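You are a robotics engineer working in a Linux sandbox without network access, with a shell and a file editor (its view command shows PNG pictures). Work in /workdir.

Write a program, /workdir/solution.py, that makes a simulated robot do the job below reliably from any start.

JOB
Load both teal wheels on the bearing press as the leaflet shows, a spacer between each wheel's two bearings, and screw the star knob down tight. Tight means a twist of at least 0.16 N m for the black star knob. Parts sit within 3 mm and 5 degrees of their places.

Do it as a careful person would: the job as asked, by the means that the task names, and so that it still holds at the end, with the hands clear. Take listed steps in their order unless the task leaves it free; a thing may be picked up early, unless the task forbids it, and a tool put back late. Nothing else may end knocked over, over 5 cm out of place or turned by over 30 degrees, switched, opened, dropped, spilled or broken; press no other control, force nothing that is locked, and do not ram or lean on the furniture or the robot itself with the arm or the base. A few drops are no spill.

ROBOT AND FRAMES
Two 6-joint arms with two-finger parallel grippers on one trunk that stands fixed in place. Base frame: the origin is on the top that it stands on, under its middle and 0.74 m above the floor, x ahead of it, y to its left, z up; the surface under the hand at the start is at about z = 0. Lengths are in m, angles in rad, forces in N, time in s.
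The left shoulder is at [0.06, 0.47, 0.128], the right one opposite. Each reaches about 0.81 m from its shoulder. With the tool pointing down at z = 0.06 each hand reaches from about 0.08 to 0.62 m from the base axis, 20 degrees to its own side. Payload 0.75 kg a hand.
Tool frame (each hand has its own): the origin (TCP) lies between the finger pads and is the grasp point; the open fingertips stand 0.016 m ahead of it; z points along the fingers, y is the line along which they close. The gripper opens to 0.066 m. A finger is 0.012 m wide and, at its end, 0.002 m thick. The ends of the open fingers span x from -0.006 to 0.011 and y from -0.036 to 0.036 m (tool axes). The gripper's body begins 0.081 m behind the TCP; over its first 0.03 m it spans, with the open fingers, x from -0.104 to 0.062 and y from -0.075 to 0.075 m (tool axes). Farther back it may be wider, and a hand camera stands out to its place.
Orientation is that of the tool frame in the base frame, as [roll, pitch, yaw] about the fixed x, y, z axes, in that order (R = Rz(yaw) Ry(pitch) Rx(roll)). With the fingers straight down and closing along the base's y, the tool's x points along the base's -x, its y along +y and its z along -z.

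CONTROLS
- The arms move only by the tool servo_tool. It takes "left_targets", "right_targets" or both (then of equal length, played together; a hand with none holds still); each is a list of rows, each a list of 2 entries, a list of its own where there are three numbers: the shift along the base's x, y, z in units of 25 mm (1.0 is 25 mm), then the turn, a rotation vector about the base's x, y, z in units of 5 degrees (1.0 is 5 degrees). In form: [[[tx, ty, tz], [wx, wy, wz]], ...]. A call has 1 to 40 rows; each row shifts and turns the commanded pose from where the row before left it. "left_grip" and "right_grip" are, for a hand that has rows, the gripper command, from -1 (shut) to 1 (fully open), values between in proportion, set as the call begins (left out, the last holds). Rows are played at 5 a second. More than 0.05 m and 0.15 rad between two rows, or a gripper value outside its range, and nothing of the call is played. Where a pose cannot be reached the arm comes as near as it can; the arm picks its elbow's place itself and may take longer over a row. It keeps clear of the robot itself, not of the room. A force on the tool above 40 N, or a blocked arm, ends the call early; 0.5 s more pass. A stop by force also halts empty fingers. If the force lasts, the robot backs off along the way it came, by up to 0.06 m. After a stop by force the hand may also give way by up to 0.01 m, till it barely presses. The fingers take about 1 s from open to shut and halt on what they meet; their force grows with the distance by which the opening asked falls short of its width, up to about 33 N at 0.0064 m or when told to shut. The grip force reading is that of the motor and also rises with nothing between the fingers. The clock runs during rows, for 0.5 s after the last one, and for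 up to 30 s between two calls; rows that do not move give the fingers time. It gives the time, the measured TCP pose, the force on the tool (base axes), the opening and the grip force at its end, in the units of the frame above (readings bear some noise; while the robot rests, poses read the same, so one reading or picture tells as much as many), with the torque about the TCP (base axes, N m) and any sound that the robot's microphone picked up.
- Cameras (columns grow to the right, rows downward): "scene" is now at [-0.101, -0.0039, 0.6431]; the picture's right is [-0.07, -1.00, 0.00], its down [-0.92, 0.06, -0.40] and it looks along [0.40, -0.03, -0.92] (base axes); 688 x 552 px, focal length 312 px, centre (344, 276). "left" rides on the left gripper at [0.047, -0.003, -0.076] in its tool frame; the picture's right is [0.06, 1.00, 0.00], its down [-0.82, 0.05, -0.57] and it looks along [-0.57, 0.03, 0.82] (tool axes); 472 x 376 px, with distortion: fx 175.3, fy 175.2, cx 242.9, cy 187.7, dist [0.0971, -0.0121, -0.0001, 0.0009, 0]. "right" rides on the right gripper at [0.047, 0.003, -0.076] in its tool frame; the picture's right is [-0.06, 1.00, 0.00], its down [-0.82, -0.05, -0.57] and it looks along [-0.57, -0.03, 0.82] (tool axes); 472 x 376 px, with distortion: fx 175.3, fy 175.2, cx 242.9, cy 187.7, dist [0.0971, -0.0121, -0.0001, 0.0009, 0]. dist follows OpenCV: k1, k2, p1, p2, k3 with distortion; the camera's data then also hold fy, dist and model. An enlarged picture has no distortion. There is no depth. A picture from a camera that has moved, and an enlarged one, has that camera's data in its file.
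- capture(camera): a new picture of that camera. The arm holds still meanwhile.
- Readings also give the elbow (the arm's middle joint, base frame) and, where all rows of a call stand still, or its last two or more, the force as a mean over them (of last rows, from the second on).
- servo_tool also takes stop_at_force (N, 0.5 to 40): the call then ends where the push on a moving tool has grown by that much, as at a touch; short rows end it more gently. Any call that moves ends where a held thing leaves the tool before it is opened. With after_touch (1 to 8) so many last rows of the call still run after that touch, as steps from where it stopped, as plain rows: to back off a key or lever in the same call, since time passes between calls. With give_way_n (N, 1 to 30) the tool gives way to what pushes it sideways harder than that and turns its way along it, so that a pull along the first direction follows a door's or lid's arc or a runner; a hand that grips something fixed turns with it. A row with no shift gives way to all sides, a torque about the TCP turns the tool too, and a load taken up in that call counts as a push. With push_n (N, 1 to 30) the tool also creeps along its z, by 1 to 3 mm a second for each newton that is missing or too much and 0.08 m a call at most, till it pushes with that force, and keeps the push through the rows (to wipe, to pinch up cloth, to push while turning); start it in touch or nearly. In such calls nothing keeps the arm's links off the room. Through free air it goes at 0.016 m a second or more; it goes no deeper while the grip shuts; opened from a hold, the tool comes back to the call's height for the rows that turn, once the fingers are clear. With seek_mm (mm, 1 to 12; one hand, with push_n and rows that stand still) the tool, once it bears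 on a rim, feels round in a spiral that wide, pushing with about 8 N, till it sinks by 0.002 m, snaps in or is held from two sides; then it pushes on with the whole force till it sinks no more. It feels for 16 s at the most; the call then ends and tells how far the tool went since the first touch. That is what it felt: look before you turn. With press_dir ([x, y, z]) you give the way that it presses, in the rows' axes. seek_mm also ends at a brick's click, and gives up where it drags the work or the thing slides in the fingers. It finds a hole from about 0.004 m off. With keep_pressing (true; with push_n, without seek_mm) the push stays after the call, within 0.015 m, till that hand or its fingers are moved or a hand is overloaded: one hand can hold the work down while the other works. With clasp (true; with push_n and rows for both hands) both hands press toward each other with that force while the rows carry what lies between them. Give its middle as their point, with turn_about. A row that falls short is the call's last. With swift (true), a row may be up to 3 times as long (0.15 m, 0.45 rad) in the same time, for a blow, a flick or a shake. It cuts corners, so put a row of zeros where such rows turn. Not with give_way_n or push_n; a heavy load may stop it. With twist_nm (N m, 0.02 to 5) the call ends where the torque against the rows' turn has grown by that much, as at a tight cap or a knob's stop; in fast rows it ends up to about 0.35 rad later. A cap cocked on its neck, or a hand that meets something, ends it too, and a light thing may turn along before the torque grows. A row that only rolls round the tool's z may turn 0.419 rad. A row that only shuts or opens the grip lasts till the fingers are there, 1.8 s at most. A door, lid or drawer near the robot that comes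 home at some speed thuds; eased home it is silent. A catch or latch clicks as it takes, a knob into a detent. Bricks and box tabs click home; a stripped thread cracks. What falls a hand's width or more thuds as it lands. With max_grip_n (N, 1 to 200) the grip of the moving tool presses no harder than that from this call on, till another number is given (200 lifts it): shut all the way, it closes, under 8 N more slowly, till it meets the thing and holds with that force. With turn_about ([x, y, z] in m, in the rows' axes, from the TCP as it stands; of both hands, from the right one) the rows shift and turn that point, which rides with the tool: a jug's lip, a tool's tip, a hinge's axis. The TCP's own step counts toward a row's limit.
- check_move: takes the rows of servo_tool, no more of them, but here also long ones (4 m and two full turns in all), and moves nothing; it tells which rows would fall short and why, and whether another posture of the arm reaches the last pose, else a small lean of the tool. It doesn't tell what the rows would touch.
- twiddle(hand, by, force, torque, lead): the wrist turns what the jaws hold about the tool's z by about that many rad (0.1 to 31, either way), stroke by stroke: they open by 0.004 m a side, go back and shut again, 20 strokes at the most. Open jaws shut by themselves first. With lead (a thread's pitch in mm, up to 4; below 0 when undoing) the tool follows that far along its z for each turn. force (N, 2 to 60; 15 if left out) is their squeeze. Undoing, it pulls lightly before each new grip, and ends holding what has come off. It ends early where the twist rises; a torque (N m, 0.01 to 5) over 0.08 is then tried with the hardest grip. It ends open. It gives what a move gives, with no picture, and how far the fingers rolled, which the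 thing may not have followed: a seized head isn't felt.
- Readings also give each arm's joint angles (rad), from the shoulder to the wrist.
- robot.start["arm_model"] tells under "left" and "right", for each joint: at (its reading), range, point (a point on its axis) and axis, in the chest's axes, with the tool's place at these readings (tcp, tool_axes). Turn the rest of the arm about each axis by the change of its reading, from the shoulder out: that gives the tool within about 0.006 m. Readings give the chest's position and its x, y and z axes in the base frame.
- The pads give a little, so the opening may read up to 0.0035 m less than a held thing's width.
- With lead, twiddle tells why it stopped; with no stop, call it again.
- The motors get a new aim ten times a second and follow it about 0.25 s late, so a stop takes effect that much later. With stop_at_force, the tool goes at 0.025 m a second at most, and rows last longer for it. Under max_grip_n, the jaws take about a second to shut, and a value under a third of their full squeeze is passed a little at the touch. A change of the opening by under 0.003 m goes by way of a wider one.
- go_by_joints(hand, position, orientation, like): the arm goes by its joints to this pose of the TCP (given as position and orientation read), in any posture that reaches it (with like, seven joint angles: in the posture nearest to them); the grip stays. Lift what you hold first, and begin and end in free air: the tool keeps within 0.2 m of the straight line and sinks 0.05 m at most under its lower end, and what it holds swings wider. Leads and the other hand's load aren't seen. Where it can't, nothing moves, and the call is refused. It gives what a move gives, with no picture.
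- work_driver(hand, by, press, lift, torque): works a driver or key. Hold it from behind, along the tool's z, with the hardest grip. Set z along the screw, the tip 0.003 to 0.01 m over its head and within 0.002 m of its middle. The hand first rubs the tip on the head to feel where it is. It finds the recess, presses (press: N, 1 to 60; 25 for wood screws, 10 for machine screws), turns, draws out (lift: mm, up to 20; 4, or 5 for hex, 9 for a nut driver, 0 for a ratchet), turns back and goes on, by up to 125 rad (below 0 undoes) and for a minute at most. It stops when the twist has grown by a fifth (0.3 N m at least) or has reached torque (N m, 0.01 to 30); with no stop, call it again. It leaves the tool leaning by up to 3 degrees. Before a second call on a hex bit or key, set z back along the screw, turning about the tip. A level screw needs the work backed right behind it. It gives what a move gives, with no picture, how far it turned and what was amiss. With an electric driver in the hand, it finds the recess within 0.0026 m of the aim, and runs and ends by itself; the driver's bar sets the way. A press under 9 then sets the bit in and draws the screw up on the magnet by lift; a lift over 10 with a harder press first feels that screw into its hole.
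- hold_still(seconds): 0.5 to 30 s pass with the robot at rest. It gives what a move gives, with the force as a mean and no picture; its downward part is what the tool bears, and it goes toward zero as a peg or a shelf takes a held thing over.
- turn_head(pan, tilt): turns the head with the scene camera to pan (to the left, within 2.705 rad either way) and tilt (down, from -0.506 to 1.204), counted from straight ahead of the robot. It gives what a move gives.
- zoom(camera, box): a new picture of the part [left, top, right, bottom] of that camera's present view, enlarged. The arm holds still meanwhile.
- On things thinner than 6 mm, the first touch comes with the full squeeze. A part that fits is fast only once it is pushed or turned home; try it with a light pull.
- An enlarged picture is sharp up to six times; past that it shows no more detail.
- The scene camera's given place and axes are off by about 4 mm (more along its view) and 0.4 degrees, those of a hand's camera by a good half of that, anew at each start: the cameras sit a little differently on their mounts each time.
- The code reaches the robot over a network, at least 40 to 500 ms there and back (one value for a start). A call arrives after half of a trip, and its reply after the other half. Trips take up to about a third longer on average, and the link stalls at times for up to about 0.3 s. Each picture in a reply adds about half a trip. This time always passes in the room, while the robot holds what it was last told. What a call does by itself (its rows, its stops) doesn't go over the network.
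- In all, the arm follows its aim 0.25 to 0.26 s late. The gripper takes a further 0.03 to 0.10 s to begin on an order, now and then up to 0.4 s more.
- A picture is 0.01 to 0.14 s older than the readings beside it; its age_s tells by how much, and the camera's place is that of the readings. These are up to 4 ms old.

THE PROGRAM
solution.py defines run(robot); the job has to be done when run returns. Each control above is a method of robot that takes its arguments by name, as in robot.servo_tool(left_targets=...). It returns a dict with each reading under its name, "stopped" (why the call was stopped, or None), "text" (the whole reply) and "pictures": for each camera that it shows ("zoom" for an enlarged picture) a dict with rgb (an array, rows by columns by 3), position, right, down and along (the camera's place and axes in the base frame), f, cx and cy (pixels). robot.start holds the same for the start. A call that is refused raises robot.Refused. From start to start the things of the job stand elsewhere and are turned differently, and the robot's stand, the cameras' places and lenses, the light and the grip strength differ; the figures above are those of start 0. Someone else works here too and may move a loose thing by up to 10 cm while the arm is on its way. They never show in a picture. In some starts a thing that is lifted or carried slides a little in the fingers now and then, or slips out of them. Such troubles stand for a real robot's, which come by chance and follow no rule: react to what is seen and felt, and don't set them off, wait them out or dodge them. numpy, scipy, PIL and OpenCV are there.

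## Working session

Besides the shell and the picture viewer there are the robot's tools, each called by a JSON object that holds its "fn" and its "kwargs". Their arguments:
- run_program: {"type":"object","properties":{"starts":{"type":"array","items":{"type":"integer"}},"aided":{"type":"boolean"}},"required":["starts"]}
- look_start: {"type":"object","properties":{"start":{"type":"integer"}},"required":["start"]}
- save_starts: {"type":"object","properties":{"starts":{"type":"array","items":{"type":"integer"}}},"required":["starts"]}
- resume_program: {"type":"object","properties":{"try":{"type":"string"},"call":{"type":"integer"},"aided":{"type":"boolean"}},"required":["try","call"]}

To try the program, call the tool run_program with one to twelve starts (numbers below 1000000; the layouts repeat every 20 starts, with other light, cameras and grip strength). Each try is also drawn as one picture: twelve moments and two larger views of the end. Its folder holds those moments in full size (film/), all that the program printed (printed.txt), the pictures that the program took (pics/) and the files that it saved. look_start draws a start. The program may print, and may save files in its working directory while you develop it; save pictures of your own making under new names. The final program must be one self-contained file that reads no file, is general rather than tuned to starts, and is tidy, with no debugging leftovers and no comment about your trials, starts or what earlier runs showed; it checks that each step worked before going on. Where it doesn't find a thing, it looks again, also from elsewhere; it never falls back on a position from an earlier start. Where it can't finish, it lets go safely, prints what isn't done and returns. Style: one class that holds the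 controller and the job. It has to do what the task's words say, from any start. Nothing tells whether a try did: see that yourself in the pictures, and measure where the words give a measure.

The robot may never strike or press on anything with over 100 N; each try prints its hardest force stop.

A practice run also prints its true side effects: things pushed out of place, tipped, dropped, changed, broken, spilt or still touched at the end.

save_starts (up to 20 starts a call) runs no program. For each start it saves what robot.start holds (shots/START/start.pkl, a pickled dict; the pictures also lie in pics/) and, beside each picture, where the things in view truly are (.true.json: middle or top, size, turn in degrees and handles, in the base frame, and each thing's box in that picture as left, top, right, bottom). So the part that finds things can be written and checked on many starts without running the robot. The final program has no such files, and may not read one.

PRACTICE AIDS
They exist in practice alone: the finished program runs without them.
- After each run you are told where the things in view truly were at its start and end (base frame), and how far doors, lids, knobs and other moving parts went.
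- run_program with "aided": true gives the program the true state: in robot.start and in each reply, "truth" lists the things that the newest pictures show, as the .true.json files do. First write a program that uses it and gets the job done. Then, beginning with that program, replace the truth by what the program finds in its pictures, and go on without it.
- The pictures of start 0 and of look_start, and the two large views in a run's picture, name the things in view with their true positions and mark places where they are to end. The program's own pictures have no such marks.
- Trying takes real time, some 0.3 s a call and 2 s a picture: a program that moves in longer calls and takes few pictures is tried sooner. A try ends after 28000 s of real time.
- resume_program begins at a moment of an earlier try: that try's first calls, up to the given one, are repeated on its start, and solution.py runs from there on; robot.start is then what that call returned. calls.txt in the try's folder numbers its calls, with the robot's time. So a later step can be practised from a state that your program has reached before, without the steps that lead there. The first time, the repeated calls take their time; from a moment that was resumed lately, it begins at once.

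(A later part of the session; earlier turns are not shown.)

```bash
cd /workdir && cat src/c_vision.py src/d_survey.py
```

```text
    # ---------------------------------------------------------------- seeing

    @staticmethod
    def camera_pose(picture):
        axes = np.stack([picture["right"], picture["down"], picture["along"]], axis=1)
        return np.array(picture["position"], float), turn(turn_of(axes))

    def view_of(self, camera, picture, tool=None):
        """A picture with its camera's true pose; that of a hand also tells the tool's pose."""
        eye, axes = self.camera_pose(picture)
        if camera in HANDS:
            mount = self.mount[camera]
            if tool is None:
                read = axes @ mount["axes"].T
                tool = eye - read @ mount["told"], self.level[camera] @ read
            eye, axes = tool[0] + tool[1] @ mount["eye"], tool[1] @ mount["axes"]
        return {"picture": picture, "image": picture["rgb"] * (self.gain[camera] / 255), "eye": eye, "axes": axes,
                "tool": tool, "f": picture["f"], "centre": np.array([picture["cx"], picture["cy"]]) - 0.5,
                "dist": picture.get("dist", (0, 0))}

    def look(self, camera, point, radius):
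        """An enlarged picture of all within a radius of a point."""
        if camera in HANDS:
            whole = self.view_of(camera, self.robot.start["pictures"][camera], self.pose(camera))
        else:
            whole = self.view_of(camera, self.scene)
        size = np.array(whole["image"].shape[1::-1])
        across = whole["axes"].T[:2] * radius
        corners = project(whole, point + np.vstack([across, -across]))
        half = size / 2 * np.clip((np.ptp(corners, axis=0) / size).max(), 1 / 6, 0.9)
        middle = np.clip(corners.mean(0), half, size - half)
        reply = self.call("zoom", camera=camera, box=np.r_[middle - half, middle + half].tolist())
        return self.view_of(camera, reply["pictures"]["zoom"])

    @staticmethod
    def outline(kind, eye):
        """The edges that a thing shows to an eye at this place in its own frame."""
        if kind == "collar":
            return arc(10.5, -0.2, -BLUE)
        if kind in ROLLERS and abs(eye[2] + HEIGHT[kind] / 2) < 0.55 * np.linalg.norm(eye[:2]):
            radius, height = RADIUS[kind] / MM, HEIGHT[kind] / MM
            half = np.arccos(RADIUS[kind] / np.linalg.norm(eye[:2]))
            first = np.arctan2(eye[1], eye[0]) - half
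            flanks = [radius * heading(a) for a in (first, first + 2 * half)]
            return np.vstack([line(flank, flank - height * UP, ANY, 12) for flank in flanks]
                             + [arc(radius, z, ANY, 18, first, 2 * half) for z in (0, -height)])
        if kind == "bearing":
            return np.vstack([arc(9.0, 0, BLUE), arc(6.0, 0, -BLUE, 36)])
        if kind == "spacer":
            return np.vstack([arc(6.25, -0.15, LIGHT), arc(4.45, -0.25, -LIGHT, 32)])
        if kind == "wheel":
            return np.vstack([arc(40.0, -0.4, RED, 64), arc(16.0, 0, LIGHT, 32)])
        if kind == "drift":
            top, hole, depth, colour = arc(14.7, -0.2, RED, 60), arc(5.1, 0, ANY, 24), 13.6 * MM, RED
        else:
            star = [radius * heading((60 * lobe + a) * DEG)
                    for lobe in range(6) for radius, a in ((19.2, 0), (18.1, 9), (14.7, 30), (18.1, 51))]
            top = np.vstack([line(p, q, ANY, round(np.linalg.norm(q - p) / 1.6)) for p, q in zip(star, star[1:] + star[:1])])
            hole, depth, colour = arc(4.6, 0, -LIGHT, 24), 10.7 * MM, -LIGHT
        # Where a side shows, the outline runs along its foot, and its top edge lies within the shape.
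        side = ((eye - top[:, :3]) * np.cross(top[:, 3:6], UP)).sum(1) > 0
        foot, brow = top[side], top[side]
        foot[:, 2] -= depth
        foot[:, 6:], brow[:, 6:] = colour, ANY
        seen = foot[:, :3] + (eye - foot[:, :3]) * depth / (eye[2] + depth)
        rim = top[:, :2].astype(np.float32) * 1000
        clear = np.array([cv2.pointPolygonTest(rim, tuple(p[:2] * 1000), True) for p in seen])
        return np.vstack([top[~side], foot[clear < 0], brow[clear < -1], hole])

    @staticmethod
    def find_edges(view, points, tangents, colours, reach):
        """For each model point: pixels to the best edge across it, its strength, and pixels per metre."""
        pixels = project(view, points)
        slopes = np.stack([(project(view, points + 1e-5 * e) - pixels) / 1e-5 for e in np.eye(3)], axis=-1)
        along = unit(np.einsum("nij,nj->ni", slopes, tangents))
        out = along[:, ::-1] * [-1, 1]
        steps = np.arange(-reach - 1, reach + 1.01, 0.5)
        track = pixels[:, None] + steps[None, :, None] * out[:, None]
        profile = sum(sample(view["image"], track + side * along[:, None]) for side in (-1.5, 0, 1.5)) / 3
        change = -2 * ndimage.gaussian_filter1d(profile, 1.6, axis=1, order=1, mode="nearest")
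        drop = np.where(colours.any(1)[:, None], np.einsum("nsc,nc->ns", change, colours), np.linalg.norm(change, axis=2))
        peaks = (drop[:, 2:-2] >= drop[:, 1:-3]) & (drop[:, 2:-2] > drop[:, 3:-1])
        merit = peaks * drop[:, 2:-2] * (1 - 0.3 * (steps[2:-2] / reach) ** 2)
        best, row = merit.argmax(1) + 2, np.arange(len(points))
        a, b, c = drop[row, best - 1], drop[row, best], drop[row, best + 1]
        offset = steps[best] + np.clip(0.25 * (a - c) / np.minimum(a - 2 * b + c, -1e-9), -0.25, 0.25)
        return offset, b * (merit.max(1) > 0) * in_picture(view, pixels), np.einsum("ni,nij->nj", out, slopes)

    def fit(self, view, shape, place, axes, reach=12, loose=(5, 5, 5), tilt=10, twist=0.1):
        """Draws a shape's edges onto those in a picture. Loose (mm), tilt and twist (degrees) say how
        far it may be from the given pose. Returns the pose and the share of its edges that were found."""
        spread = np.r_[np.array(loose) * MM, tilt * DEG, tilt * DEG, twist * DEG]
        moved, start = np.zeros(6), axes
        faint = 0.03 if isinstance(shape, str) and shape != "knob" else 0.015  # dark things have weak edges
        for reach in [max(2, round(reach * share)) for share in (1, 0.7, 0.45, 0.3, 0.15, 0)]:
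            edges = self.outline(shape, axes.T @ (view["eye"] - place)) if isinstance(shape, str) else shape
            levers = edges[:, :3] @ axes.T
            offset, strength, slope = self.find_edges(view, place + levers, edges[:, 3:6] @ axes.T, edges[:, 6:], reach)
            effect = np.hstack([slope, np.cross(levers, slope) @ start]) * spread
            step = np.zeros(6)
            for width in reach * np.array([1.6, 1.0, 0.7, 0.5]):
                agreement = np.clip(1 - ((offset - effect @ step) / width) ** 2, 0, 1)
                weight = (np.clip(strength / faint, 0, 1) * agreement) ** 2
                noise = reach / 2
                step = np.linalg.solve(effect.T @ (effect * weight[:, None]) + noise ** 2 * np.eye(6),
                                       effect.T @ (weight * offset) - noise ** 2 * moved)
            moved += step
            place = place + (step * spread)[:3]
            axes = turn(start @ (step * spread)[3:]) @ axes
        return place, axes, np.mean((strength > 0.5 * faint) & (np.abs(offset - effect @ step) < 1))

    @staticmethod
    def search(view, kind, around, span):
        """Places at the height of a point, and within a span of it, that look like a thing's top; best first."""
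        tone, on, off, grain, least = PATTERN[kind]
        cell = grain * MM
        pad = int(max(off) * MM / cell) + 2
        ticks = [np.arange(-int(s / cell) - pad, int(s / cell) + pad + 1) * cell for s in np.broadcast_to(span, 2)]
        grid = plane(around, *ticks)
        pixels = project(view, grid)
        scale = view["f"] * cell / np.linalg.norm(view["eye"] - around)
        top = tone(sample(cv2.GaussianBlur(view["image"], (0, 0), max(0.5 * scale, 0.3)), pixels)).astype(np.float32)
        top[~in_picture(view, pixels)] = np.nan

        def ring(radius, direction):
            i, j = pad + np.round(radius * MM / cell * heading(direction)[:2]).astype(int)
            return top[i:i + top.shape[0] - 2 * pad, j:j + top.shape[1] - 2 * pad]

        contrasts = [ring(on, a) - np.max([ring(radius, a) for radius in off], axis=0) for a in np.arange(16) * np.pi / 8]
        score = np.sort(np.nan_to_num(contrasts), axis=0)[3:10].mean(0)
        peaks = np.argwhere((score == ndimage.maximum_filter(score, 2 * int(on * MM / cell) + 1)) & (score > least))
        peaks = sorted(peaks, key=lambda ij: -score[tuple(ij)])
        return [(grid[i + pad, j + pad], score[i, j]) for i, j in peaks]

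    def clues(self, view, kind, around, span):
        """As search, but with the places too where such a thing may lean or lie on its side."""
        return sorted(((place, score * (1 if pattern == kind else 0.5)) for pattern in (kind, *CLUES.get(kind, ()))
                       for place, score in self.search(view, pattern, around, span)), key=lambda hit: -hit[1])

    def ways_to_lie(self, view, kind, place, axes):
        """Poses to start from for a thing that shows at a place, each with how far (degrees) it may tilt from there."""
        eye = view["eye"]
        poses = [(place, np.eye(3), 3), (place, axes, 3 if kind == "spacer" else 20)]
        for step in range(6):
            leaning, lying = turn(heading(step * 60 * DEG) * 32 * DEG), turn(heading(step * 30 * DEG) * 90 * DEG)
            if kind != "spacer":
                poses.append((place + (kind == "drift") * HEIGHT[kind] / 2 * flat(leaning[:, 2]), leaning, 20))
            if kind in ROLLERS:
                middle = at_height(eye, place, place[2] - HEIGHT[kind] + RADIUS[kind])
                poses.append((middle + HEIGHT[kind] / 2 * lying[:, 2], lying, 15))
        if kind == "wheel":
            propped = at_height(eye, place, place[2] + 0.042)
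            poses += [(propped, turn(heading(step * 30 * DEG) * 55 * DEG), 20) for step in range(12)]
        if kind == "knob":
            places = [place] + [hole for hole, _ in self.search(view, "hole", place, 0.016)[:1]]
            poses = [(place, axes @ turn(UP * twist * DEG), tilt)
                     for place in places for _, axes, tilt in poses for twist in (0, 20, 40)]
        return poses

    def examine(self, view, kind, place, axes=np.eye(3)):
        """The pose that best explains the thing at a place, be it upright, leaning or on its side,
        and the share of its edges that were found."""
        size = min(RADIUS[kind], 0.04 if kind == "wheel" else 0.02)
        reach = 0.25 * size * view["f"] / np.linalg.norm(view["eye"] - place) + 3
        options = {"loose": (10, 10, 15), "twist": 20 if kind == "knob" else 0.1}
        fits = [(self.fit(view, kind, place, axes, reach, tilt=tilt, **options), tilt)
                for place, axes, tilt in self.ways_to_lie(view, kind, place, axes)]
        fits.sort(key=lambda fit: -fit[0][2])
        if kind == "wheel":  # a ring looks much the same whether it leans towards the eye or away
            place, axes, _ = fits[0][0]
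            mirrored = turn(np.pi * unit(view["eye"] - place)) @ axes
            fits.insert(0, (self.fit(view, kind, place, mirrored, reach, tilt=20, **options), 20))
        fits = [self.fit(view, kind, *found[:2], reach / 2, tilt=tilt, **options)
                for found, tilt in fits[:4] + [fit for fit in fits if fit[1] == 3][:1]]
        return max(fits, key=lambda found: found[2] + 0.08 * (found[1][2, 2] > np.cos(6 * DEG)))

    @staticmethod
    def colour_at(view, place, radius):
        """The middling colour on a level circle round a place; the radius in mm."""
        return np.median(sample(view["image"], project(view, place + arc(radius, 0, ANY)[None, :, :3]))[0], axis=0)

    def calibrate_camera(self, hand):
        """Finds where the hand's camera truly sits, from the open fingertips in its picture."""
        place, axes = self.pose(hand)
        view = self.look(hand, place + axes @ FINGERTIP, 0.04)
        y = self.gap(hand) / 2 / MM - 0.2
        corners = np.array([[11.1, y + 7.6, 0.3], [7.55, y + 2.2, 15.3], [7.55, y, 15.3],
                            [-2.15, y, 15.3], [-6.9, y + 1.3, 0.3]])
        pairs = [(0, 1), (2, 3), (3, 4)]
        edges = np.vstack([line(corners[a], corners[b], -LIGHT, 14) for a, b in pairs]
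                          + [line(corners[b] * [1, -1, 1], corners[a] * [1, -1, 1], -LIGHT, 14) for a, b in pairs])
        place, axes = view["tool"]
        found, _, share = self.fit(view, edges, place, axes, reach=30, loose=(4, 4, 4), tilt=0.05)
        if share > 0.6:
            self.mount[hand]["eye"] = self.mount[hand]["eye"] - axes.T @ (found - place)
        return share > 0.6

    @staticmethod
    def find_tip(view, guess, span, hole=None):
        """The rod's tip within a span of a guess and at its height, and how clearly it shows.
        With hole (kind and place of a held part), only what shows through that part's bore counts."""
        cell, pad = 0.1 * MM, 50
        half = int(span / cell) + pad
        ticks = np.arange(-half, half + 1) * cell
        grid = plane(guess, ticks, ticks)
        top = np.log(sample(view["image"], project(view, grid)) + 0.15).transpose(2, 0, 1).copy()
        clear = np.ones(grid.shape[:2], np.float32)
        sight = view["eye"] - guess
        if hole:
            kind, place = hole
            for middle in (place, place - HEIGHT[kind] * UP):
                passing = grid + (view["eye"] - grid) * (middle - guess)[2] / sight[2]
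                clear *= np.linalg.norm(passing - middle, axis=-1) < BORE[kind] - 0.35 * MM
        gx, gy = (ndimage.gaussian_filter(top, (0, 1, 1), order=order) for order in ((0, 1, 0), (0, 0, 1)))
        score = shown = 0
        for a in np.arange(40) * np.pi / 20:
            x, y = heading(a)[:2].astype(np.float32)
            across, along = x * gx + y * gy, x * gy - y * gx
            skew = 1.5 * np.abs(along).max(0)
            # The cone below the flat end is darker, in some colour, than both that end and what lies behind.
            for radius, depth, step in ((3.1 * MM, 0, -across), (3.9 * MM, 2 * MM, across)):
                edge = np.maximum(step.max(0), -0.5 * step.min(0))
                edge = np.tanh(np.maximum(edge - skew, 0) / 0.036) * clear
                spot = radius * heading(a) * (1 - depth / sight[2]) + sight * depth / sight[2]
                i, j = np.clip(pad + np.round(spot[:2] / cell).astype(int), 0, 2 * pad)
                window = np.s_[i:i + len(ticks) - 2 * pad, j:j + len(ticks) - 2 * pad]
                score, shown = score + edge[window], shown + clear[window]
        score = score / (0.75 * shown + 20)
        i, j = np.unravel_index(score.argmax(), score.shape)
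        return grid[i + pad, j + pad], score[i, j]

    @staticmethod
    def along_spokes(view, place, axes):
        """A wheel's axes, turned so that x runs along a spoke."""
        a = np.arange(120) * np.pi / 60
        ring = np.stack([np.cos(a), np.sin(a), 0 * a], axis=1) * np.array([23, 26, 29])[:, None, None] - 5.5 * UP
        gold = (sample(view["image"], project(view, place + ring @ axes.T * MM)) @ [1, 0.5, -1]).mean(0)
        return axes @ turn(UP * np.angle(gold @ np.exp(4j * a)) / 4)


    # ---------------------------------------------------------------- the bench

    def survey(self):
        """Parks the hands and maps board, press and loose things with the scene camera."""
        for hand in HANDS:
            self.park(hand)
        self.scene = self.call("capture", camera="scene")["pictures"]["scene"]
        self.map_board(self.view_of("scene", self.scene))
        self.balance_colours()
        self.map_press(self.view_of("scene", self.scene))
        hits = []
        for x in (0.15, 0.38):
            for y in (-0.33, 0, 0.33):
                view = self.look("scene", np.array([x, y, 0.02]), 0.16)
                for rank, kind in enumerate(LYING):
                    hits += [(rank, -score, kind, place, view)
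                             for place, score in self.search(view, kind, np.array([x, y, LYING[kind]]), (0.12, 0.17))]
        self.things = []
        for _, _, kind, place, view in sorted(hits, key=lambda hit: hit[:2]):
            if (self.hides(self.press["place"], 0.065 if self.loaded > 2 else 0.02, view["eye"], place)
                    or not self.on_bench(place) or any(covers(other, place, 0.008) for other in self.things)):
                continue
            axes = np.eye(3)
            if not self.missing(kind) or any(apart(place, other) < 0.015 for other in self.phantoms):
                kind = "peg"
            elif kind in ("drift", "knob"):
                found, seen, share = self.examine(view, kind, place)
                if share < 0.45:
                    continue
                if not on_side(seen):
                    place, axes = at_height(view["eye"], found, place[2]), seen
                    if kind == "drift" and angle(axes[:, 2], UP) < 16 * DEG:
                        place = at_height(view["eye"], place, self.floor_at(place) + HEIGHT[kind])
            self.things.append({"kind": kind, "place": place, "axes": axes})

    def missing(self, kind):
        """Whether more parts of a kind are still to be loaded than are on the map."""
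        return ORDER[self.loaded:].count(kind) > sum(thing["kind"] == kind for thing in self.things)

    def on_bench(self, place):
        return abs(place[1]) < 0.485 and place[0] < self.board[0] + BOARD[0] / 2 - 0.015

    @staticmethod
    def hides(collar, radius, eye, place):
        """Whether the line of sight to a place passes the rod within a radius."""
        return any(np.linalg.norm(at_height(eye, place, collar[2] + rise) - collar - rise * UP) < radius
                   for rise in np.linspace(0, ROD, 12))

    def map_board(self, view):
        """Finds the grey board on the wooden table."""
        xs, ys = np.arange(0.05, 0.5, 0.002), np.arange(-0.55, 0.55, 0.002)
        yellow = tint(sample(view["image"], project(view, plane(BOARD[2] * UP, xs, ys))), -BLUE)
        middle = yellow[:, abs(ys) < 0.3]
        grey = yellow < (np.median(middle[:15]) + np.median(middle[80:190])) / 2
        near = np.argmax(grey[:, abs(ys) < 0.3].mean(1) > 0.5)
        across = ys[grey[near + 5:near + 120].mean(0) > 0.75]
        self.board = np.array([xs[near] + BOARD[0] / 2, np.median(across), BOARD[2]])

    def balance_colours(self):
        """Takes each camera's colour cast and brightness from how it showed the board at the start."""
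        grid = plane(self.board, np.arange(-0.14, 0.14, 0.01), np.arange(-0.42, 0.42, 0.01))
        for camera in self.gain:
            view = self.view_of(camera, self.robot.start["pictures"][camera])
            pixels = project(view, grid)
            board = sample(view["image"], pixels)[in_picture(view, pixels)]
            if len(board) > 300:
                self.gain[camera] *= 0.33 / np.median(board, axis=0)

    def map_press(self, view):
        """Finds the press by its blue foot."""
        grid = plane(flat(self.board) + FOOT * UP, *(np.arange(-side / 2, side / 2, 0.002) for side in BOARD[:2]))
        top = sample(view["image"], project(view, grid))
        cold = tint(top, BLUE) > 0.25  # the foot, and the wheels on it
        blue = ndimage.binary_opening(cold & (tint(top, BLUE + RED) > 0.12), iterations=2)
        labels, _ = ndimage.label(ndimage.binary_dilation(ndimage.binary_opening(cold, iterations=2), iterations=5))
        if not blue.any():
            raise RuntimeError("the press isn't to be seen")
        foot = blue & (labels == 1 + np.bincount(labels[blue])[1:].argmax())
        middle, sides, yaw = cv2.minAreaRect(grid[foot][:, :2].astype(np.float32))
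        self.press = {"place": np.r_[middle, COLLAR], "half": np.array(sides) / 2, "yaw": yaw * DEG}

    def floors(self):
        """What a part may lie on besides the table: the board, the press's foot and the wheels on the rod."""
        press = self.press
        wheels = [prism(press["place"], COLLAR + top, RADIUS["wheel"])
                  for kind, top in zip(ORDER[:self.loaded], HOME) if kind == "wheel"]
        return [prism(self.board, BOARD[2], half=BOARD[:2] / 2),
                prism(press["place"], FOOT, half=press["half"], yaw=press["yaw"])] + wheels

    def floor_at(self, place):
        return max([0] + [floor[2] for floor in self.floors() if self.crowding(flat(place)[None], 0, np.array([floor]))])

    def obstacles(self, target=None, offset=np.zeros(3)):
        """All that stands on the bench but the target, moved by the offset of a hand's view from the map."""
        collar = self.press["place"]
        prisms = self.floors() + [prism(self.board + [BOARD[0] / 2 + 0.11, 0, 0], 0.27, half=(0.1, 0.22)),
                                  prism(collar, COLLAR + ROD, 0.006),
                                  prism(collar, COLLAR + np.r_[0, HOME][self.loaded], RADIUS["drift"])]
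        prisms += [prism(thing["place"], thing["place"][2] + 0.004, RADIUS[thing["kind"]])
                   for thing in self.things if thing is not target]
        prisms = np.array(prisms)
        prisms[:, :3] += np.r_[offset[:2], np.clip(offset[2], 0, 0.012)]
        fixed = [prism((0, 0), 0, 2.0), prism((-0.02, 0), 0.7, 0.05)]
        for side in (-1, 1):
            fixed += [prism((0.06, 0.47 * side), 0.03, 0.11), prism((0.06, 0.47 * side), 0.2, 0.07),
                      prism((0.4, 0.6 * side), 0.11, half=(0.25, 0.11))]
        return np.vstack([prisms, fixed])

    @staticmethod
    def crowding(points, room, prisms):
        """How far points, each with the room it should have, reach into the obstacles; summed over those."""
        x, y, top, radius, half_x, half_y, yaw = prisms.T[:, :, None]
        dx, dy = points[:, 0] - x, points[:, 1] - y
        u, v = abs(dx * np.cos(yaw) + dy * np.sin(yaw)) - half_x, abs(dy * np.cos(yaw) - dx * np.sin(yaw)) - half_y
        beside = np.hypot(np.maximum(u, 0), np.maximum(v, 0)) + np.minimum(np.maximum(u, v), 0) - radius
        return np.maximum(room - np.maximum(beside, points[:, 2] - top), 0).max(1).sum()

    def outward(self, hand, place):
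        """The azimuth for the camera that suits the wrist best at a place."""
        out = place - self.shoulder(hand)
        return np.arctan2(out[1], out[0]) + 0.5 * np.sign(self.shoulder(hand)[1])

    @staticmethod
    def grasp_point(kind, lean):
        """Where the middle of a part's top is to lie, in the tool's axes."""
        point = FINGERTIP + DEPTH[kind] * tool_axes(0, lean).T @ UP
        return point if lean else point * UP  # on the wrist's axis, to be turned

    @staticmethod
    def lookout(thing, tool):
        """Where the TCP stands to look at a thing from above and a little aside."""
        axis = thing["axes"][:, 2]
        forward = tool[:, 2] - (tool[:, 2] @ axis) * axis
        return thing["place"] - tool @ FINGERTIP + 0.06 * axis - 0.1 * forward

    def grasps(self, hand, thing, lean, prisms, near=None):
        """Yields (cost, azimuth, tool axes, postures on the way) for the grasps in the arm's reach;
        first those with the most room, the least turning and no failure behind them."""
        kind, place, axes = thing["kind"], thing["place"], thing["axes"]
        tilt = turn_onto(UP, axes[:, 2])
        easy = self.outward(hand, place)
        near = easy if near is None else near
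        own = tilt.T @ axes[:, 0]
        own = np.arctan2(own[1], own[0])
        round_part = (own, 2) if "lying" in thing else (near, 24)
        start, count = {"wheel": (own + np.pi / 4, 4), "knob": (own, 6)}.get(kind, round_part)
        closing, wide = gripper_points(WIDTH[kind] + 0.012), gripper_points(0.066)
        failed = [azimuth for who, where, azimuth in self.tried if who == hand and apart(where, place) < 0.025]
        choices = []
        for azimuth in start + np.arange(count) * 2 * np.pi / count:
            tool = tilt @ tool_axes(azimuth, lean)
            tcp = place - tool @ self.grasp_point(kind, lean)
            points = np.vstack([tcp + closing[:, :3] @ tool.T, self.lookout(thing, tool) + wide[:, :3] @ tool.T])
            cost = (self.crowding(points, np.tile(wide[:, 3], 2), prisms) / MM + 6 * abs(tool[2, 1])
                    + 0.7 * angle(heading(azimuth), heading(near)) + 0.3 * angle(heading(azimuth), heading(easy))
                    + 10 * max(angle(tool[:, 2], -UP) - LEAN, 0)
                    + sum(2 + 3 * (angle(heading(azimuth), heading(other)) < 0.6) for other in failed))
            choices.append((cost + 10 * apart(place, self.shoulder(hand)), azimuth, tool, tcp))
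        for cost, azimuth, tool, tcp in sorted(choices, key=lambda choice: choice[0]):
            lookout = self.lookout(thing, tool)
            spots = np.r_[lookout[:2], TRAVEL + 0.015], lookout, tcp - 0.008 * UP, np.r_[tcp[:2], TRAVEL + 0.015]
            postures = [self.posture(hand, spot, tool) for spot in spots]
            if all(joints is not None and abs(joints[5]) < 2.9 and joints[2] < 2.7 for joints in postures):
                yield cost, azimuth, tool, postures

    def grasp_cost(self, hand, thing, lean, prisms):
        return next(self.grasps(hand, thing, lean, prisms), [np.inf])[0]

    def plan_grasp(self, hand, thing, lean, prisms, near=None):
        """Azimuth and tool axes of the best grasp that the robot's own body allows."""
        for _, azimuth, tool, postures in self.grasps(hand, thing, lean, prisms, near):
            if self.allowed(hand, postures):
                return azimuth, tool
        raise RuntimeError(f"the {hand} hand has no way to take the {thing['kind']}")
```

```bash
cd /workdir && cat src/e_job.py
```

```text
    # ---------------------------------------------------------------- picking

    def choose(self, things, lean, hands):
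        """The hand, the thing and the lean that make the best grasp; None if there is none."""
        choices = [(self.grasp_cost(hand, thing, lean, self.obstacles(thing)), hand, thing, lean)
                   for thing in things for hand in hands]
        cost, *choice = min(choices, key=lambda choice: choice[0], default=[np.inf])
        return choice if cost < np.inf else None

    def reaches_rod(self, hand, lean, spare=0.012):
        tip = self.press["place"] + ROD * UP
        beyond = spare * unit(flat(tip - self.shoulder(hand)))
        return self.posture(hand, np.r_[(tip + beyond)[:2], TRAVEL], tool_axes(self.outward(hand, tip), lean)) is not None

    def offset(self, hand):
        """How far from its place on the map a hand sees the press."""
        return self.rod[hand]["tip"] - self.press["place"] - ROD * UP if hand in self.rod else np.zeros(3)

    def recognise(self, hand, view, kind, place, axes=np.eye(3)):
        """The loose part of a kind that a hand's picture shows at a place; None if there is none.
        One on its side is given as if it stood, with its x along its true axis, for a grasp across its middle."""
        place, axes, share = self.examine(view, kind, place, axes)
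        offset, eye = self.offset(hand), view["eye"]
        middle = place - HEIGHT[kind] / 2 * axes[:, 2]
        if share < SURE[kind] or self.hides(self.press["place"] + offset, 0.01, eye, middle):
            return None
        floor = self.floor_at(middle - offset) + offset[2]
        if kind in ROLLERS and on_side(axes):
            middle = at_height(eye, middle, floor + RADIUS[kind])
            colour = self.colour_at(view, middle, 2)
            if share < 0.62 or kind != "drift" and np.ptp(colour) > 0.35 * colour.max():
                return None
            return {"kind": kind, "place": middle + (DEPTH[kind] - GIRTH) * UP, "lying": True,
                    "axes": turn(UP * np.arctan2(axes[1, 2], axes[0, 2]))}
        if kind == "spacer":
            # It is too small to tell its distance well by its size, so what it stands on gives its height.
            on_peg = floor - offset[2] < PEG and place[2] - HEIGHT[kind] - offset[2] > PEG - 7 * MM
            place, axes = at_height(eye, place, (PEG + offset[2] if on_peg else floor) + HEIGHT[kind]), np.eye(3)
            self.say("  spacer on peg", on_peg, "size says %.1f" % ((middle[2] - HEIGHT[kind] / 2 - offset[2]) * 1000))
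        return {"kind": kind, "place": place, "axes": axes}

    def hunt(self, kind):
        """Looks for a part from above with the hands' cameras, first where it was last had, and puts it on the map."""
        collar = self.press["place"]
        last = collar if self.left_at is None else self.left_at
        cells = plane(np.zeros(3), (0.13, 0.27, 0.41), np.arange(-0.42, 0.43, 0.14)).reshape(-1, 3)
        spots = [flat(last), flat(collar), *sorted(cells, key=lambda cell: np.linalg.norm(cell - last))]
        self.tag = "hunt"  # say
        for spot, floor in zip(spots, [BOARD[2], self.floor_at(collar)] + [BOARD[2]] * len(cells)):
            guess = {"kind": kind, "place": spot + (floor + HEIGHT[kind]) * UP, "axes": np.eye(3)}
            hand = min(HANDS, key=lambda hand: np.linalg.norm(spot - self.shoulder(hand)))
            self.take_over(hand)
            tool = self.lookdown(hand, spot)
            if tool is None:
                continue
            view, offset = self.look(hand, guess["place"], 0.1), flat(self.offset(hand))
            for place, _ in self.clues(view, kind, guess["place"], 0.08)[:6]:
                if self.unmapped(kind, place - offset):
                    thing = self.recognise(hand, self.look(hand, place, 0.005 + 1.6 * RADIUS[kind]), kind, place)
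                    if thing and self.unmapped(kind, thing["place"] - offset):
                        self.say("FOUND", thing)
                        thing["place"] = thing["place"] - offset
                        self.things = [other for other in self.things
                                       if other["kind"] != "peg" or not covers(thing, other["place"], 0)] + [thing]
                        return True
        return False

    def unmapped(self, kind, place):
        """Whether a part of a kind at this place would be one that isn't on the map."""
        return self.on_bench(place) and not any(covers(other, place, 0.005) for other in self.things
                                                if other["kind"] in (kind, "knob", *ROLLERS))

    def lookdown(self, hand, spot):
        """Brings a hand's camera high over a spot; returns None if the arm can't get there."""
        for side in (0, 1, -1, 2, -2):
            azimuth = self.outward(hand, spot) + 0.9 * side + self.sidestep()
            place, tool = flat(spot - 0.05 * heading(azimuth)) + (TRAVEL + 0.01) * UP, tool_axes(azimuth, LEAN)
            joints = self.posture(hand, place, tool)
            wide = gripper_points(0.066)
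            if (joints is not None and not self.crowding(place + wide[:, :3] @ tool.T, wide[:, 3], self.obstacles())
                    and self.allowed(hand, [joints])):
                self.travel(hand, place, tool, gap=0.066)
                return tool
        return None

    def take_over(self, hand):
        """Gets the other hand out of the way, and this one ready to work over the kit."""
        self.park(HANDS[hand == "left"])
        self.rise(hand)
        self.level[hand] = self.kit_level[hand]

    def candidates(self, kind):
        """The parts to choose from: the one that was dropped or set down, else all of the kind."""
        if self.missing(kind) and (self.left_at is not None or not any(thing["kind"] == kind for thing in self.things)):
            if not self.hunt(kind):
                self.troubles += 1  # a search of the whole bench counts for two tries
                raise RuntimeError(f"a {kind} is nowhere to be seen")
        things = [thing for thing in self.things if thing["kind"] == kind]
        if self.left_at is None:
            return things
        return [min(things, key=lambda thing: apart(thing["place"], self.left_at))]

    def held_lean(self):
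        """The lean of the tool at which the held part would stand upright."""
        axis = self.hold[1][:, 2]
        return np.arctan2(axis[0], -axis[2])

    def fetch(self, kind):
        """Gets a part upright into a hand that reaches the rod. One that lay on its side, is in the wrong
        hand or keeps failing is set down and taken anew."""
        lean = 0 if kind == "knob" else LEAN
        able = [hand for hand in self.rod if self.reaches_rod(hand, lean)]
        able = [hand for hand in able if self.reaches_rod(hand, lean, 0.025)] or able
        if not able:
            raise RuntimeError("no hand reaches the rod")
        failing = bool(self.tried) and self.troubles % 3 == 2
        for _ in range(3):
            if not self.holding(kind):
                things = self.candidates(kind)
                choice = not failing and self.choose(things, lean, able) or self.choose(things, LEAN, HANDS)
                if not choice:
                    raise RuntimeError(f"no {kind} is in reach")
                self.pick(*choice)
            if self.hand in able and abs(self.held_lean() - lean) < 12 * DEG and not failing:
                return
            self.set_down(kind, self.hand if self.hand in able else able[0], lean)
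            failing = False
        raise RuntimeError(f"the {kind} doesn't come to sit well in the fingers")

    def sight_part(self, hand, thing, tool):
        """Looks at a part from above; returns it as the hand sees it."""
        kind, guess = thing["kind"], thing["place"]
        self.travel(hand, self.lookout(thing, tool), tool, 4 * MM, gap=0.066)
        view = self.look(hand, guess, 0.035 + RADIUS[kind])
        hits = []
        for top in (guess[2], *(np.array([0, BOARD[2], PEG]) + HEIGHT[kind])):
            around = at_height(np.array(self.scene["position"]), guess, top)
            hits += [(score / (1 + (np.linalg.norm(place - around) / 0.025) ** 2), place)
                     for place, score in self.clues(view, kind, around, 0.03)]
        places = [place for _, place in sorted(hits, key=lambda hit: -hit[0])[:4]] + [guess]
        seen = next(filter(None, (self.recognise(hand, view, kind, place, thing["axes"]) for place in places)), None)
        if not seen:
            self.phantoms.append(guess)
            raise RuntimeError(f"the {kind} isn't where it was")
        place, axes = seen["place"], seen["axes"]
        slant = angle(axes[:, 2], UP)
        if kind in ("bearing", "wheel") and slant < 5 * DEG and "lying" not in seen:
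            righting, tcp = turn_onto(axes[:, 2], UP), view["tool"][0]
            self.level[hand] = self.kit_level[hand] = righting @ self.level[hand]
            place, axes, view = tcp + righting @ (place - tcp), np.eye(3), self.view_of(hand, view["picture"])
        elif slant < {"wheel": 0, "knob": 9}.get(kind, 16) * DEG:  # nothing on the bench is low enough for less
            axes = stood_up(axes)
        if kind == "wheel":
            axes = self.along_spokes(view, place, axes)
        return dict(seen, place=place, axes=axes)

    def locate(self, view, kind, guess, axes, span, **options):
        """The pose of a part that is known to be within a span of a guess."""
        starts = [guess] + [place for place, _ in self.search(view, "hole" if kind == "knob" else kind, guess, span)[:1]]
        place, axes, share = max((self.fit(view, kind, start, axes, reach=25, **options) for start in starts),
                                 key=lambda found: found[2])
        if share < 0.6 * SURE[kind]:
            raise RuntimeError(f"the {kind} doesn't show where it should be")
        return at_height(view["eye"], place, guess[2]) if kind == "spacer" else place, axes

    def pick(self, hand, thing, lean):
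        """Takes a part up and sees how it sits in the fingers."""
        kind = thing["kind"]
        self.say("---", kind, hand, thing["place"] * 1000, "tilt", thing["axes"][:2, 2] / DEG)
        self.tag = "pick%d" % self.loaded  # say
        self.take_over(hand)
        seen, azimuth = thing, self.outward(hand, thing["place"])
        try:
            azimuth, axes = self.plan_grasp(hand, thing, lean, self.obstacles(thing))
            for _ in range(3):
                seen = self.sight_part(hand, seen, axes)
                prisms = self.obstacles(thing, seen["place"] - thing["place"])
                azimuth, axes = self.plan_grasp(hand, seen, lean, prisms, azimuth)
                if np.linalg.norm(turn_of(axes @ self.pose(hand)[1].T)) < 0.6:
                    break
            else:
                raise RuntimeError(f"the looks at the {kind} don't agree")
        finally:
            self.tried.append((hand, thing["place"], azimuth))
        self.say("  az %.0f" % (azimuth / DEG), "lying" in seen)
        point = self.straddle(hand, seen, axes, self.grasp_point(kind, lean))
        self.grip(hand, 0)
        if not self.holds(hand, kind):
            self.grip(hand, min(self.gap(hand) + 0.012, 0.066))
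            raise RuntimeError(f"the fingers didn't close on the {kind}")
        self.hand, self.hold, self.left_at = hand, (point, self.pose(hand)[1].T @ seen["axes"]), None
        if "lying" in seen:
            across = tool_axes(0, lean - 90 * DEG).T
            self.hold = point - (DEPTH[kind] - GIRTH) * self.hold[1][:, 2] + HEIGHT[kind] / 2 * across[:, 2], across
        thing["kind"] = "peg"
        if not self.glide(hand, 0.05 * UP, 0.04):
            raise RuntimeError(f"the {kind} didn't come up")
        if "lying" not in seen:
            self.sight_held(kind)
        self.say("held", (self.hold[0] - self.grasp_point(kind, lean)) * 1000, (tool_axes(0, lean) @ self.hold[1])[:2, 2] / DEG, "%.1f" % (self.gap(hand) * 1000))

    def straddle(self, hand, thing, axes, point):
        """Lowers the open fingers beside a part, for its top to come to a point of the tool; returns where it came."""
        kind, place, axis = thing["kind"], thing["place"], thing["axes"][:, 2]
        hover = (DEPTH[kind] + 0.015) * axis
        self.move(hand, place - axes @ point + hover, axes, 1 * MM, WIDTH[kind] + (0.008 if kind == "wheel" else 0.012))
        for span in (0.014, 0.008, 0.008):
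            if "lying" not in thing:
                view = self.look(hand, place, 0.8 * RADIUS[kind] + span + 0.002)
                place = self.locate(view, kind, place, thing["axes"], span, tilt=6 if kind == "knob" else 1, twist=3)[0]
            way = place - self.pose(hand)[1] @ point - self.pose(hand)[0]
            if np.linalg.norm(np.cross(way, axis)) < 1 * MM + 2 * MM * np.linalg.norm(flat(axis)):
                break
            self.move(hand, self.pose(hand)[0] + way + hover, axes, 0.7 * MM)
        goal = place - self.pose(hand)[1] @ point
        self.glide(hand, ((goal - self.pose(hand)[0]) @ axis) * axis, 0.02, touch=8)
        if (self.pose(hand)[0] - goal) @ axis > 3.5 * MM:
            self.glide(hand, ((goal - self.aimed_pose(hand)[0]) @ axis - 1 * MM) * axis, 0.01, touch=20)
        self.say("  down", (self.pose(hand)[0] - goal) * 1000)
        short = (self.pose(hand)[0] - goal) @ axis
        if short > (7.5 if kind == "spacer" or "lying" in thing else 3.5) * MM:  # their floor may be higher than thought
            raise RuntimeError(f"the fingers didn't get down beside the {kind}")
        return point - axes.T @ axis * min(short, 1.5 * MM)

    def holds(self, hand, kind):
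        return -4 * MM < self.gap(hand) - WIDTH[kind] < 3 * MM

    def holding(self, kind):
        """Whether the part that was taken up is still between the fingers."""
        if self.hold is not None and not self.holds(self.hand, kind):
            self.hold = None
        return self.hold is not None

    def release(self, gap):
        self.hold = None
        self.grip(self.hand, gap)

    def sight_held(self, kind):
        """Looks how the part sits in the fingers; returns its place and the picture."""
        tcp, tool = self.pose(self.hand)
        view = self.look(self.hand, tcp + tool @ self.hold[0], 0.75 * RADIUS[kind] + 0.008)
        tcp, tool = view["tool"]
        place, axes = self.locate(view, kind, tcp + tool @ self.hold[0], tool @ self.hold[1], 0.008,
                                  tilt=0.5 if kind in ("spacer", "bearing") else 4, twist=5)
        self.hold = tool.T @ (place - tcp), tool.T @ axes
        return place, view

    def free_spots(self, kind, near):
        """Yields a part of a kind as it would stand on each free spot of board and table, nearest first."""
        prisms, room = self.obstacles(), RADIUS[kind] + 0.02
        spots = plane(np.zeros(3), np.arange(0.11, 0.45, 0.025), np.arange(-0.36, 0.37, 0.03)).reshape(-1, 3)
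        for spot in sorted(spots, key=lambda spot: np.linalg.norm(spot - near)):
            floor = min(self.floor_at(spot - [room, 0, 0]), BOARD[2])
            if not self.crowding(spot[None], room, prisms[prisms[:, 2] > floor]):
                yield {"kind": kind, "place": spot + (floor + HEIGHT[kind]) * UP, "axes": np.eye(3)}

    def set_down(self, kind, receiver, next_lean):
        """Stands the held part on a free spot from which the receiving hand can take it.
        One that was taken up on its side is turned far enough to settle on its end."""
        hand, prisms = self.hand, self.obstacles()
        lean = np.clip(self.held_lean(), -33 * DEG, LEAN)
        self.take_over(hand)
        self.tag = "set"  # say
        choices = []
        for thing in self.free_spots(kind, [0.22, 0.22 * self.shoulder(hand)[1] + 0.32 * self.shoulder(receiver)[1], 0]):
            cost = self.grasp_cost(hand, thing, lean, prisms) + self.grasp_cost(receiver, thing, next_lean, prisms)
            choices += [(cost, thing)] * bool(cost < np.inf)
            if len(choices) == 16:
                break
        for _, thing in sorted(choices, key=lambda choice: choice[0]):
            _, _, axes, postures = next(self.grasps(hand, thing, lean, prisms))
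            if self.allowed(hand, postures):
                break
        else:
            raise RuntimeError(f"there is no place to set the {kind} down")
        self.say("SET DOWN", thing["place"] * 1000, "lean %.0f" % (lean / DEG))
        self.travel(hand, thing["place"] + self.offset(hand) * UP - axes @ self.hold[0] + 0.018 * UP, axes, 3 * MM)
        self.glide(hand, -0.024 * UP, 0.01, touch=8)
        thing["axes"] = stood_up(self.pose(hand)[1] @ self.hold[1])
        self.release(WIDTH[kind] + 0.012)
        self.hand, self.left_at = None, thing["place"]
        self.things.append(thing)
        self.rise(hand)

    # ---------------------------------------------------------------- the rod

    def sidestep(self):
        """By how much to change the side from which the rod is looked at, after a failure."""
        return (0, 0.35, -0.35)[self.troubles % 3]

    def sight_rod(self, hand):
        """Learns from two sides where the bare rod stands for this hand, and how the hand truly leans there."""
        tip = self.press["place"] + ROD * UP
        azimuth = self.outward(hand, tip) + self.sidestep()
        axes, tcps, levers = tool_axes(azimuth, LEAN), [], []
        for side in (-1, 1):
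            self.travel(hand, tip + 0.055 * UP + 0.045 * side * heading(azimuth), axes, 3 * MM, gap=0.066)
            if side < 0 and not self.calibrate_camera(hand):
                print(f"The {hand} fingertips didn't show well; going on with the camera's given place.")
            view = self.look(hand, tip - 0.03 * UP, 0.05)
            rods = []
            for guess, _ in self.search(view, "collar", tip - ROD * UP, 0.04)[:3]:
                collar, _, share = self.fit(view, "collar", guess, np.eye(3), loose=(10, 10, 10), tilt=1)
                seen, clarity = self.find_tip(view, collar + ROD * UP, 0.018)
                rods += [(share + clarity, collar, seen)] * bool(share > 0.5 and clarity > 0.3)
            if not rods:
                raise RuntimeError("the rod isn't to be seen")
            _, collar, seen = max(rods, key=lambda rod: rod[0])
            tcps.append(view["tool"][0])
            levers.append(np.array([view["eye"], collar, seen]) - tcps[-1])
        tcps, levers, righting = np.array(tcps), np.array(levers), np.eye(3)
        for _ in range(4):
            # The rod stands upright, and it seems to pass the hand along the line on which the hand has moved.
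            eyes, collars, tips = tcps + (levers @ righting.T).swapaxes(0, 1)
            collar, tip = (crossing(list(zip(eyes, ends))) for ends in (collars, tips))
            first, second = (at_height(eye, end, tip[2]) - tcp for eye, end, tcp in zip(eyes, tips, tcps))
            swivel = turn_onto(unit(flat(first - second)), unit(flat(tcps[1] - tcps[0])))
            righting = swivel @ turn_onto(unit(tip - collar), UP) @ righting
        if abs(np.linalg.norm(tip - collar) - ROD) > 8 * MM:
            raise RuntimeError("the two looks at the rod don't agree")
        self.level[hand] = self.kit_level[hand] = righting @ self.level[hand]
        # Pressing on the tip bends the arm outward, so the aim lies a little inward.
        self.rod[hand] = {"tip": tip, "level": self.level[hand], "aim": -0.7 * MM * unit(flat(tip - self.shoulder(hand)))}
        self.say(hand, "rod", tip * 1000, turn_of(self.level[hand]) / DEG)

    def sight_tip(self, hand):
        """Finds the rod's tip near where this hand last saw it."""
        tip = self.rod[hand]["tip"]
        for span, least in ((0.011, 0.3), (0.025, 0.4)):
            seen, clarity = self.find_tip(self.look(hand, tip, span + 0.009), tip, span)
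            if clarity > least:
                return seen
        raise RuntimeError("the rod's tip isn't where it was")

    def centre_over_rod(self, kind, azimuth, lean):
        """Brings the held part's bore just over the rod's tip."""
        hand, rod = self.hand, self.rod[self.hand]
        self.level[hand] = rod["level"]
        axes = tool_axes(azimuth, lean)
        aside = (0.032 if kind == "wheel" else RADIUS[kind] + 0.016) * heading(azimuth)
        self.travel(hand, rod["tip"] - axes @ self.hold[0] + (HEIGHT[kind] + 0.022) * UP - aside, axes, 2 * MM)
        tip = self.sight_tip(hand)
        over = (HEIGHT[kind] + 0.008) * UP + rod["aim"]
        place = tip + over - axes @ self.hold[0]
        for _ in range(4):
            self.move(hand, place, axes, 0.7 * MM)
            part, view = self.sight_held(kind)
            if kind in BORE:
                tip = self.tip_through_bore(kind, part, view, tip, 2.5 * MM)
            place = tip + over - view["tool"][1] @ self.hold[0]
            if apart(tip + over, part) < 0.8 * MM:
                break
        rod["tip"] = tip

    def tip_through_bore(self, kind, part, view, guess, span):
        """The rod's tip as it shows through the held part's bore; the guess where it doesn't show."""
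        if kind == "wheel":
            view = self.look(self.hand, part, 0.015)
        seen, clarity = self.find_tip(view, guess, span, (kind, part))
        return seen if clarity > 0.3 else guess

    def height(self, aimed=False):
        """How high the held part's top is over the collar, or would be if nothing were in its way."""
        tcp, tool = self.aimed_pose(self.hand) if aimed else self.pose(self.hand)
        return (tcp + tool @ self.hold[0] - self.rod[self.hand]["tip"])[2] + ROD

    def jiggle(self, hand):
        """Presses down lightly and circles a little, to free a part that has caught on an edge."""
        place, axes = self.aimed_pose(hand)
        circle = [2 * MM * heading(a) for a in np.arange(8) * np.pi / 4]
        self.follow(hand, [place - 5 * MM * UP + aside for aside in [0] + circle + [0]], axes)

    def thread(self, kind):
        """Leads the held part down the rod and lets go of it just over its place."""
        hand, rod = self.hand, self.rod[self.hand]
        touching = ROD + HEIGHT[kind]
        self.tag = "put%d" % self.loaded  # say
        for _ in range(4):
            self.centre_over_rod(kind, self.outward(hand, rod["tip"]) + self.sidestep(), LEAN)
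            self.glide(hand, (touching - 0.013 - self.height(aimed=True)) * UP, 0.012)
            self.say("entered %.1f" % ((touching - self.height()) * 1000), "aim", rod["aim"][:2] * 1000)
            if self.height() < touching - 5 * MM:
                break
            part, view = self.sight_held(kind)
            under = part - HEIGHT[kind] * UP
            miss = flat(self.tip_through_bore(kind, part, view, under, 3.5 * MM) - under)
            rod["aim"] = 0.8 * rod["aim"] + 0.4 * miss
        else:
            raise RuntimeError(f"the {kind} didn't go on the rod")
        into_pocket = kind == "bearing" and ORDER[self.loaded - 1] == "wheel"
        release = HOME[self.loaded] + (0.009 if into_pocket or not self.loaded else 0 if kind == "wheel" else 0.003)
        for attempt in range(3):
            if attempt:
                self.jiggle(hand)
            way = release - self.height(aimed=True)
            if way < -1 * MM:
                self.glide(hand, way * UP, 0.025, touch=10)
            if self.height() < release + 3.5 * MM:
                break
        self.say("release at %.1f" % ((self.height() - HOME[self.loaded]) * 1000), attempt)
        self.release(WIDTH[kind] + 0.008)

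    def height_on_rod(self, kind):
        """How far over its home the last part put on the rod lies; None if it doesn't show there."""
        hand, rod = self.hand, self.rod[self.hand]
        self.level[hand] = rod["level"]
        azimuth = self.outward(hand, rod["tip"]) + self.sidestep()
        self.travel(hand, rod["tip"] + 0.04 * UP - 0.06 * heading(azimuth), tool_axes(azimuth, LEAN), 3 * MM, gap=0.066)
        tip = self.sight_tip(hand)
        home = tip + (HOME[self.loaded] - ROD) * UP
        view = self.look(hand, (home + tip) / 2, 0.8 * RADIUS[kind] + 0.02)
        fits = [self.fit(view, kind, home + rise * UP, np.eye(3), reach=10, loose=(2, 2, 6), tilt=2)
                for rise in np.arange(0, tip[2] - home[2] + HEIGHT[kind], 0.006)]
        place, _, share = max(fits, key=lambda found: found[2])
        on_axis = crossing([(view["eye"], place), (tip, home)])
        self.say("on rod", kind, (place - home) * 1000, "%.2f" % share, "ray %.1f" % ((on_axis - home)[2] * 1000))
        proud = ((on_axis + place) / 2 - home)[2] - (kind == "spacer") * 2 * MM  # a spacer looks nearer than it is
        return proud if share > 0.4 and apart(on_axis, tip) < 2 * MM and proud > -6 * MM else None

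    def tamp(self, kind, proud):
        """Presses the last part down with a fingertip on either side of the rod."""
        hand, tip = self.hand, self.rod[self.hand]["tip"]
        axes = tool_axes(self.outward(hand, tip), LEAN)
        gap = max(WIDTH[kind] / 2 + BORE[kind] - 1 * MM, 0.011)
        self.move(hand, tip + 0.012 * UP - axes @ FINGERTIP, axes, 0.7 * MM, gap)
        for depth in (proud + 3 * MM, -2 * MM, -2 * MM):
            way = tip[2] + HOME[self.loaded] - ROD + depth - (self.aimed_pose(hand)[0] + axes @ FINGERTIP)[2]
            if way < -1 * MM:
                self.glide(hand, way * UP, 0.02, touch=12)
            if depth < 0:
                self.jiggle(hand)
        self.rise(hand)

    def seat(self, kind):
        """Checks the last part on the rod and presses it home if it stands proud; returns whether it is on the rod."""
        self.tag = "check%d" % self.loaded  # say
        for tamps_left in (2, 1, 0):
            proud = self.height_on_rod(kind)
            if proud is None or proud < 3 * MM:
                return proud is not None
            if tamps_left:
                self.tamp(kind, proud)
        print(f"The {kind} stays {proud / MM:.0f} mm proud; the knob will have to press it home.")
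        return True
```

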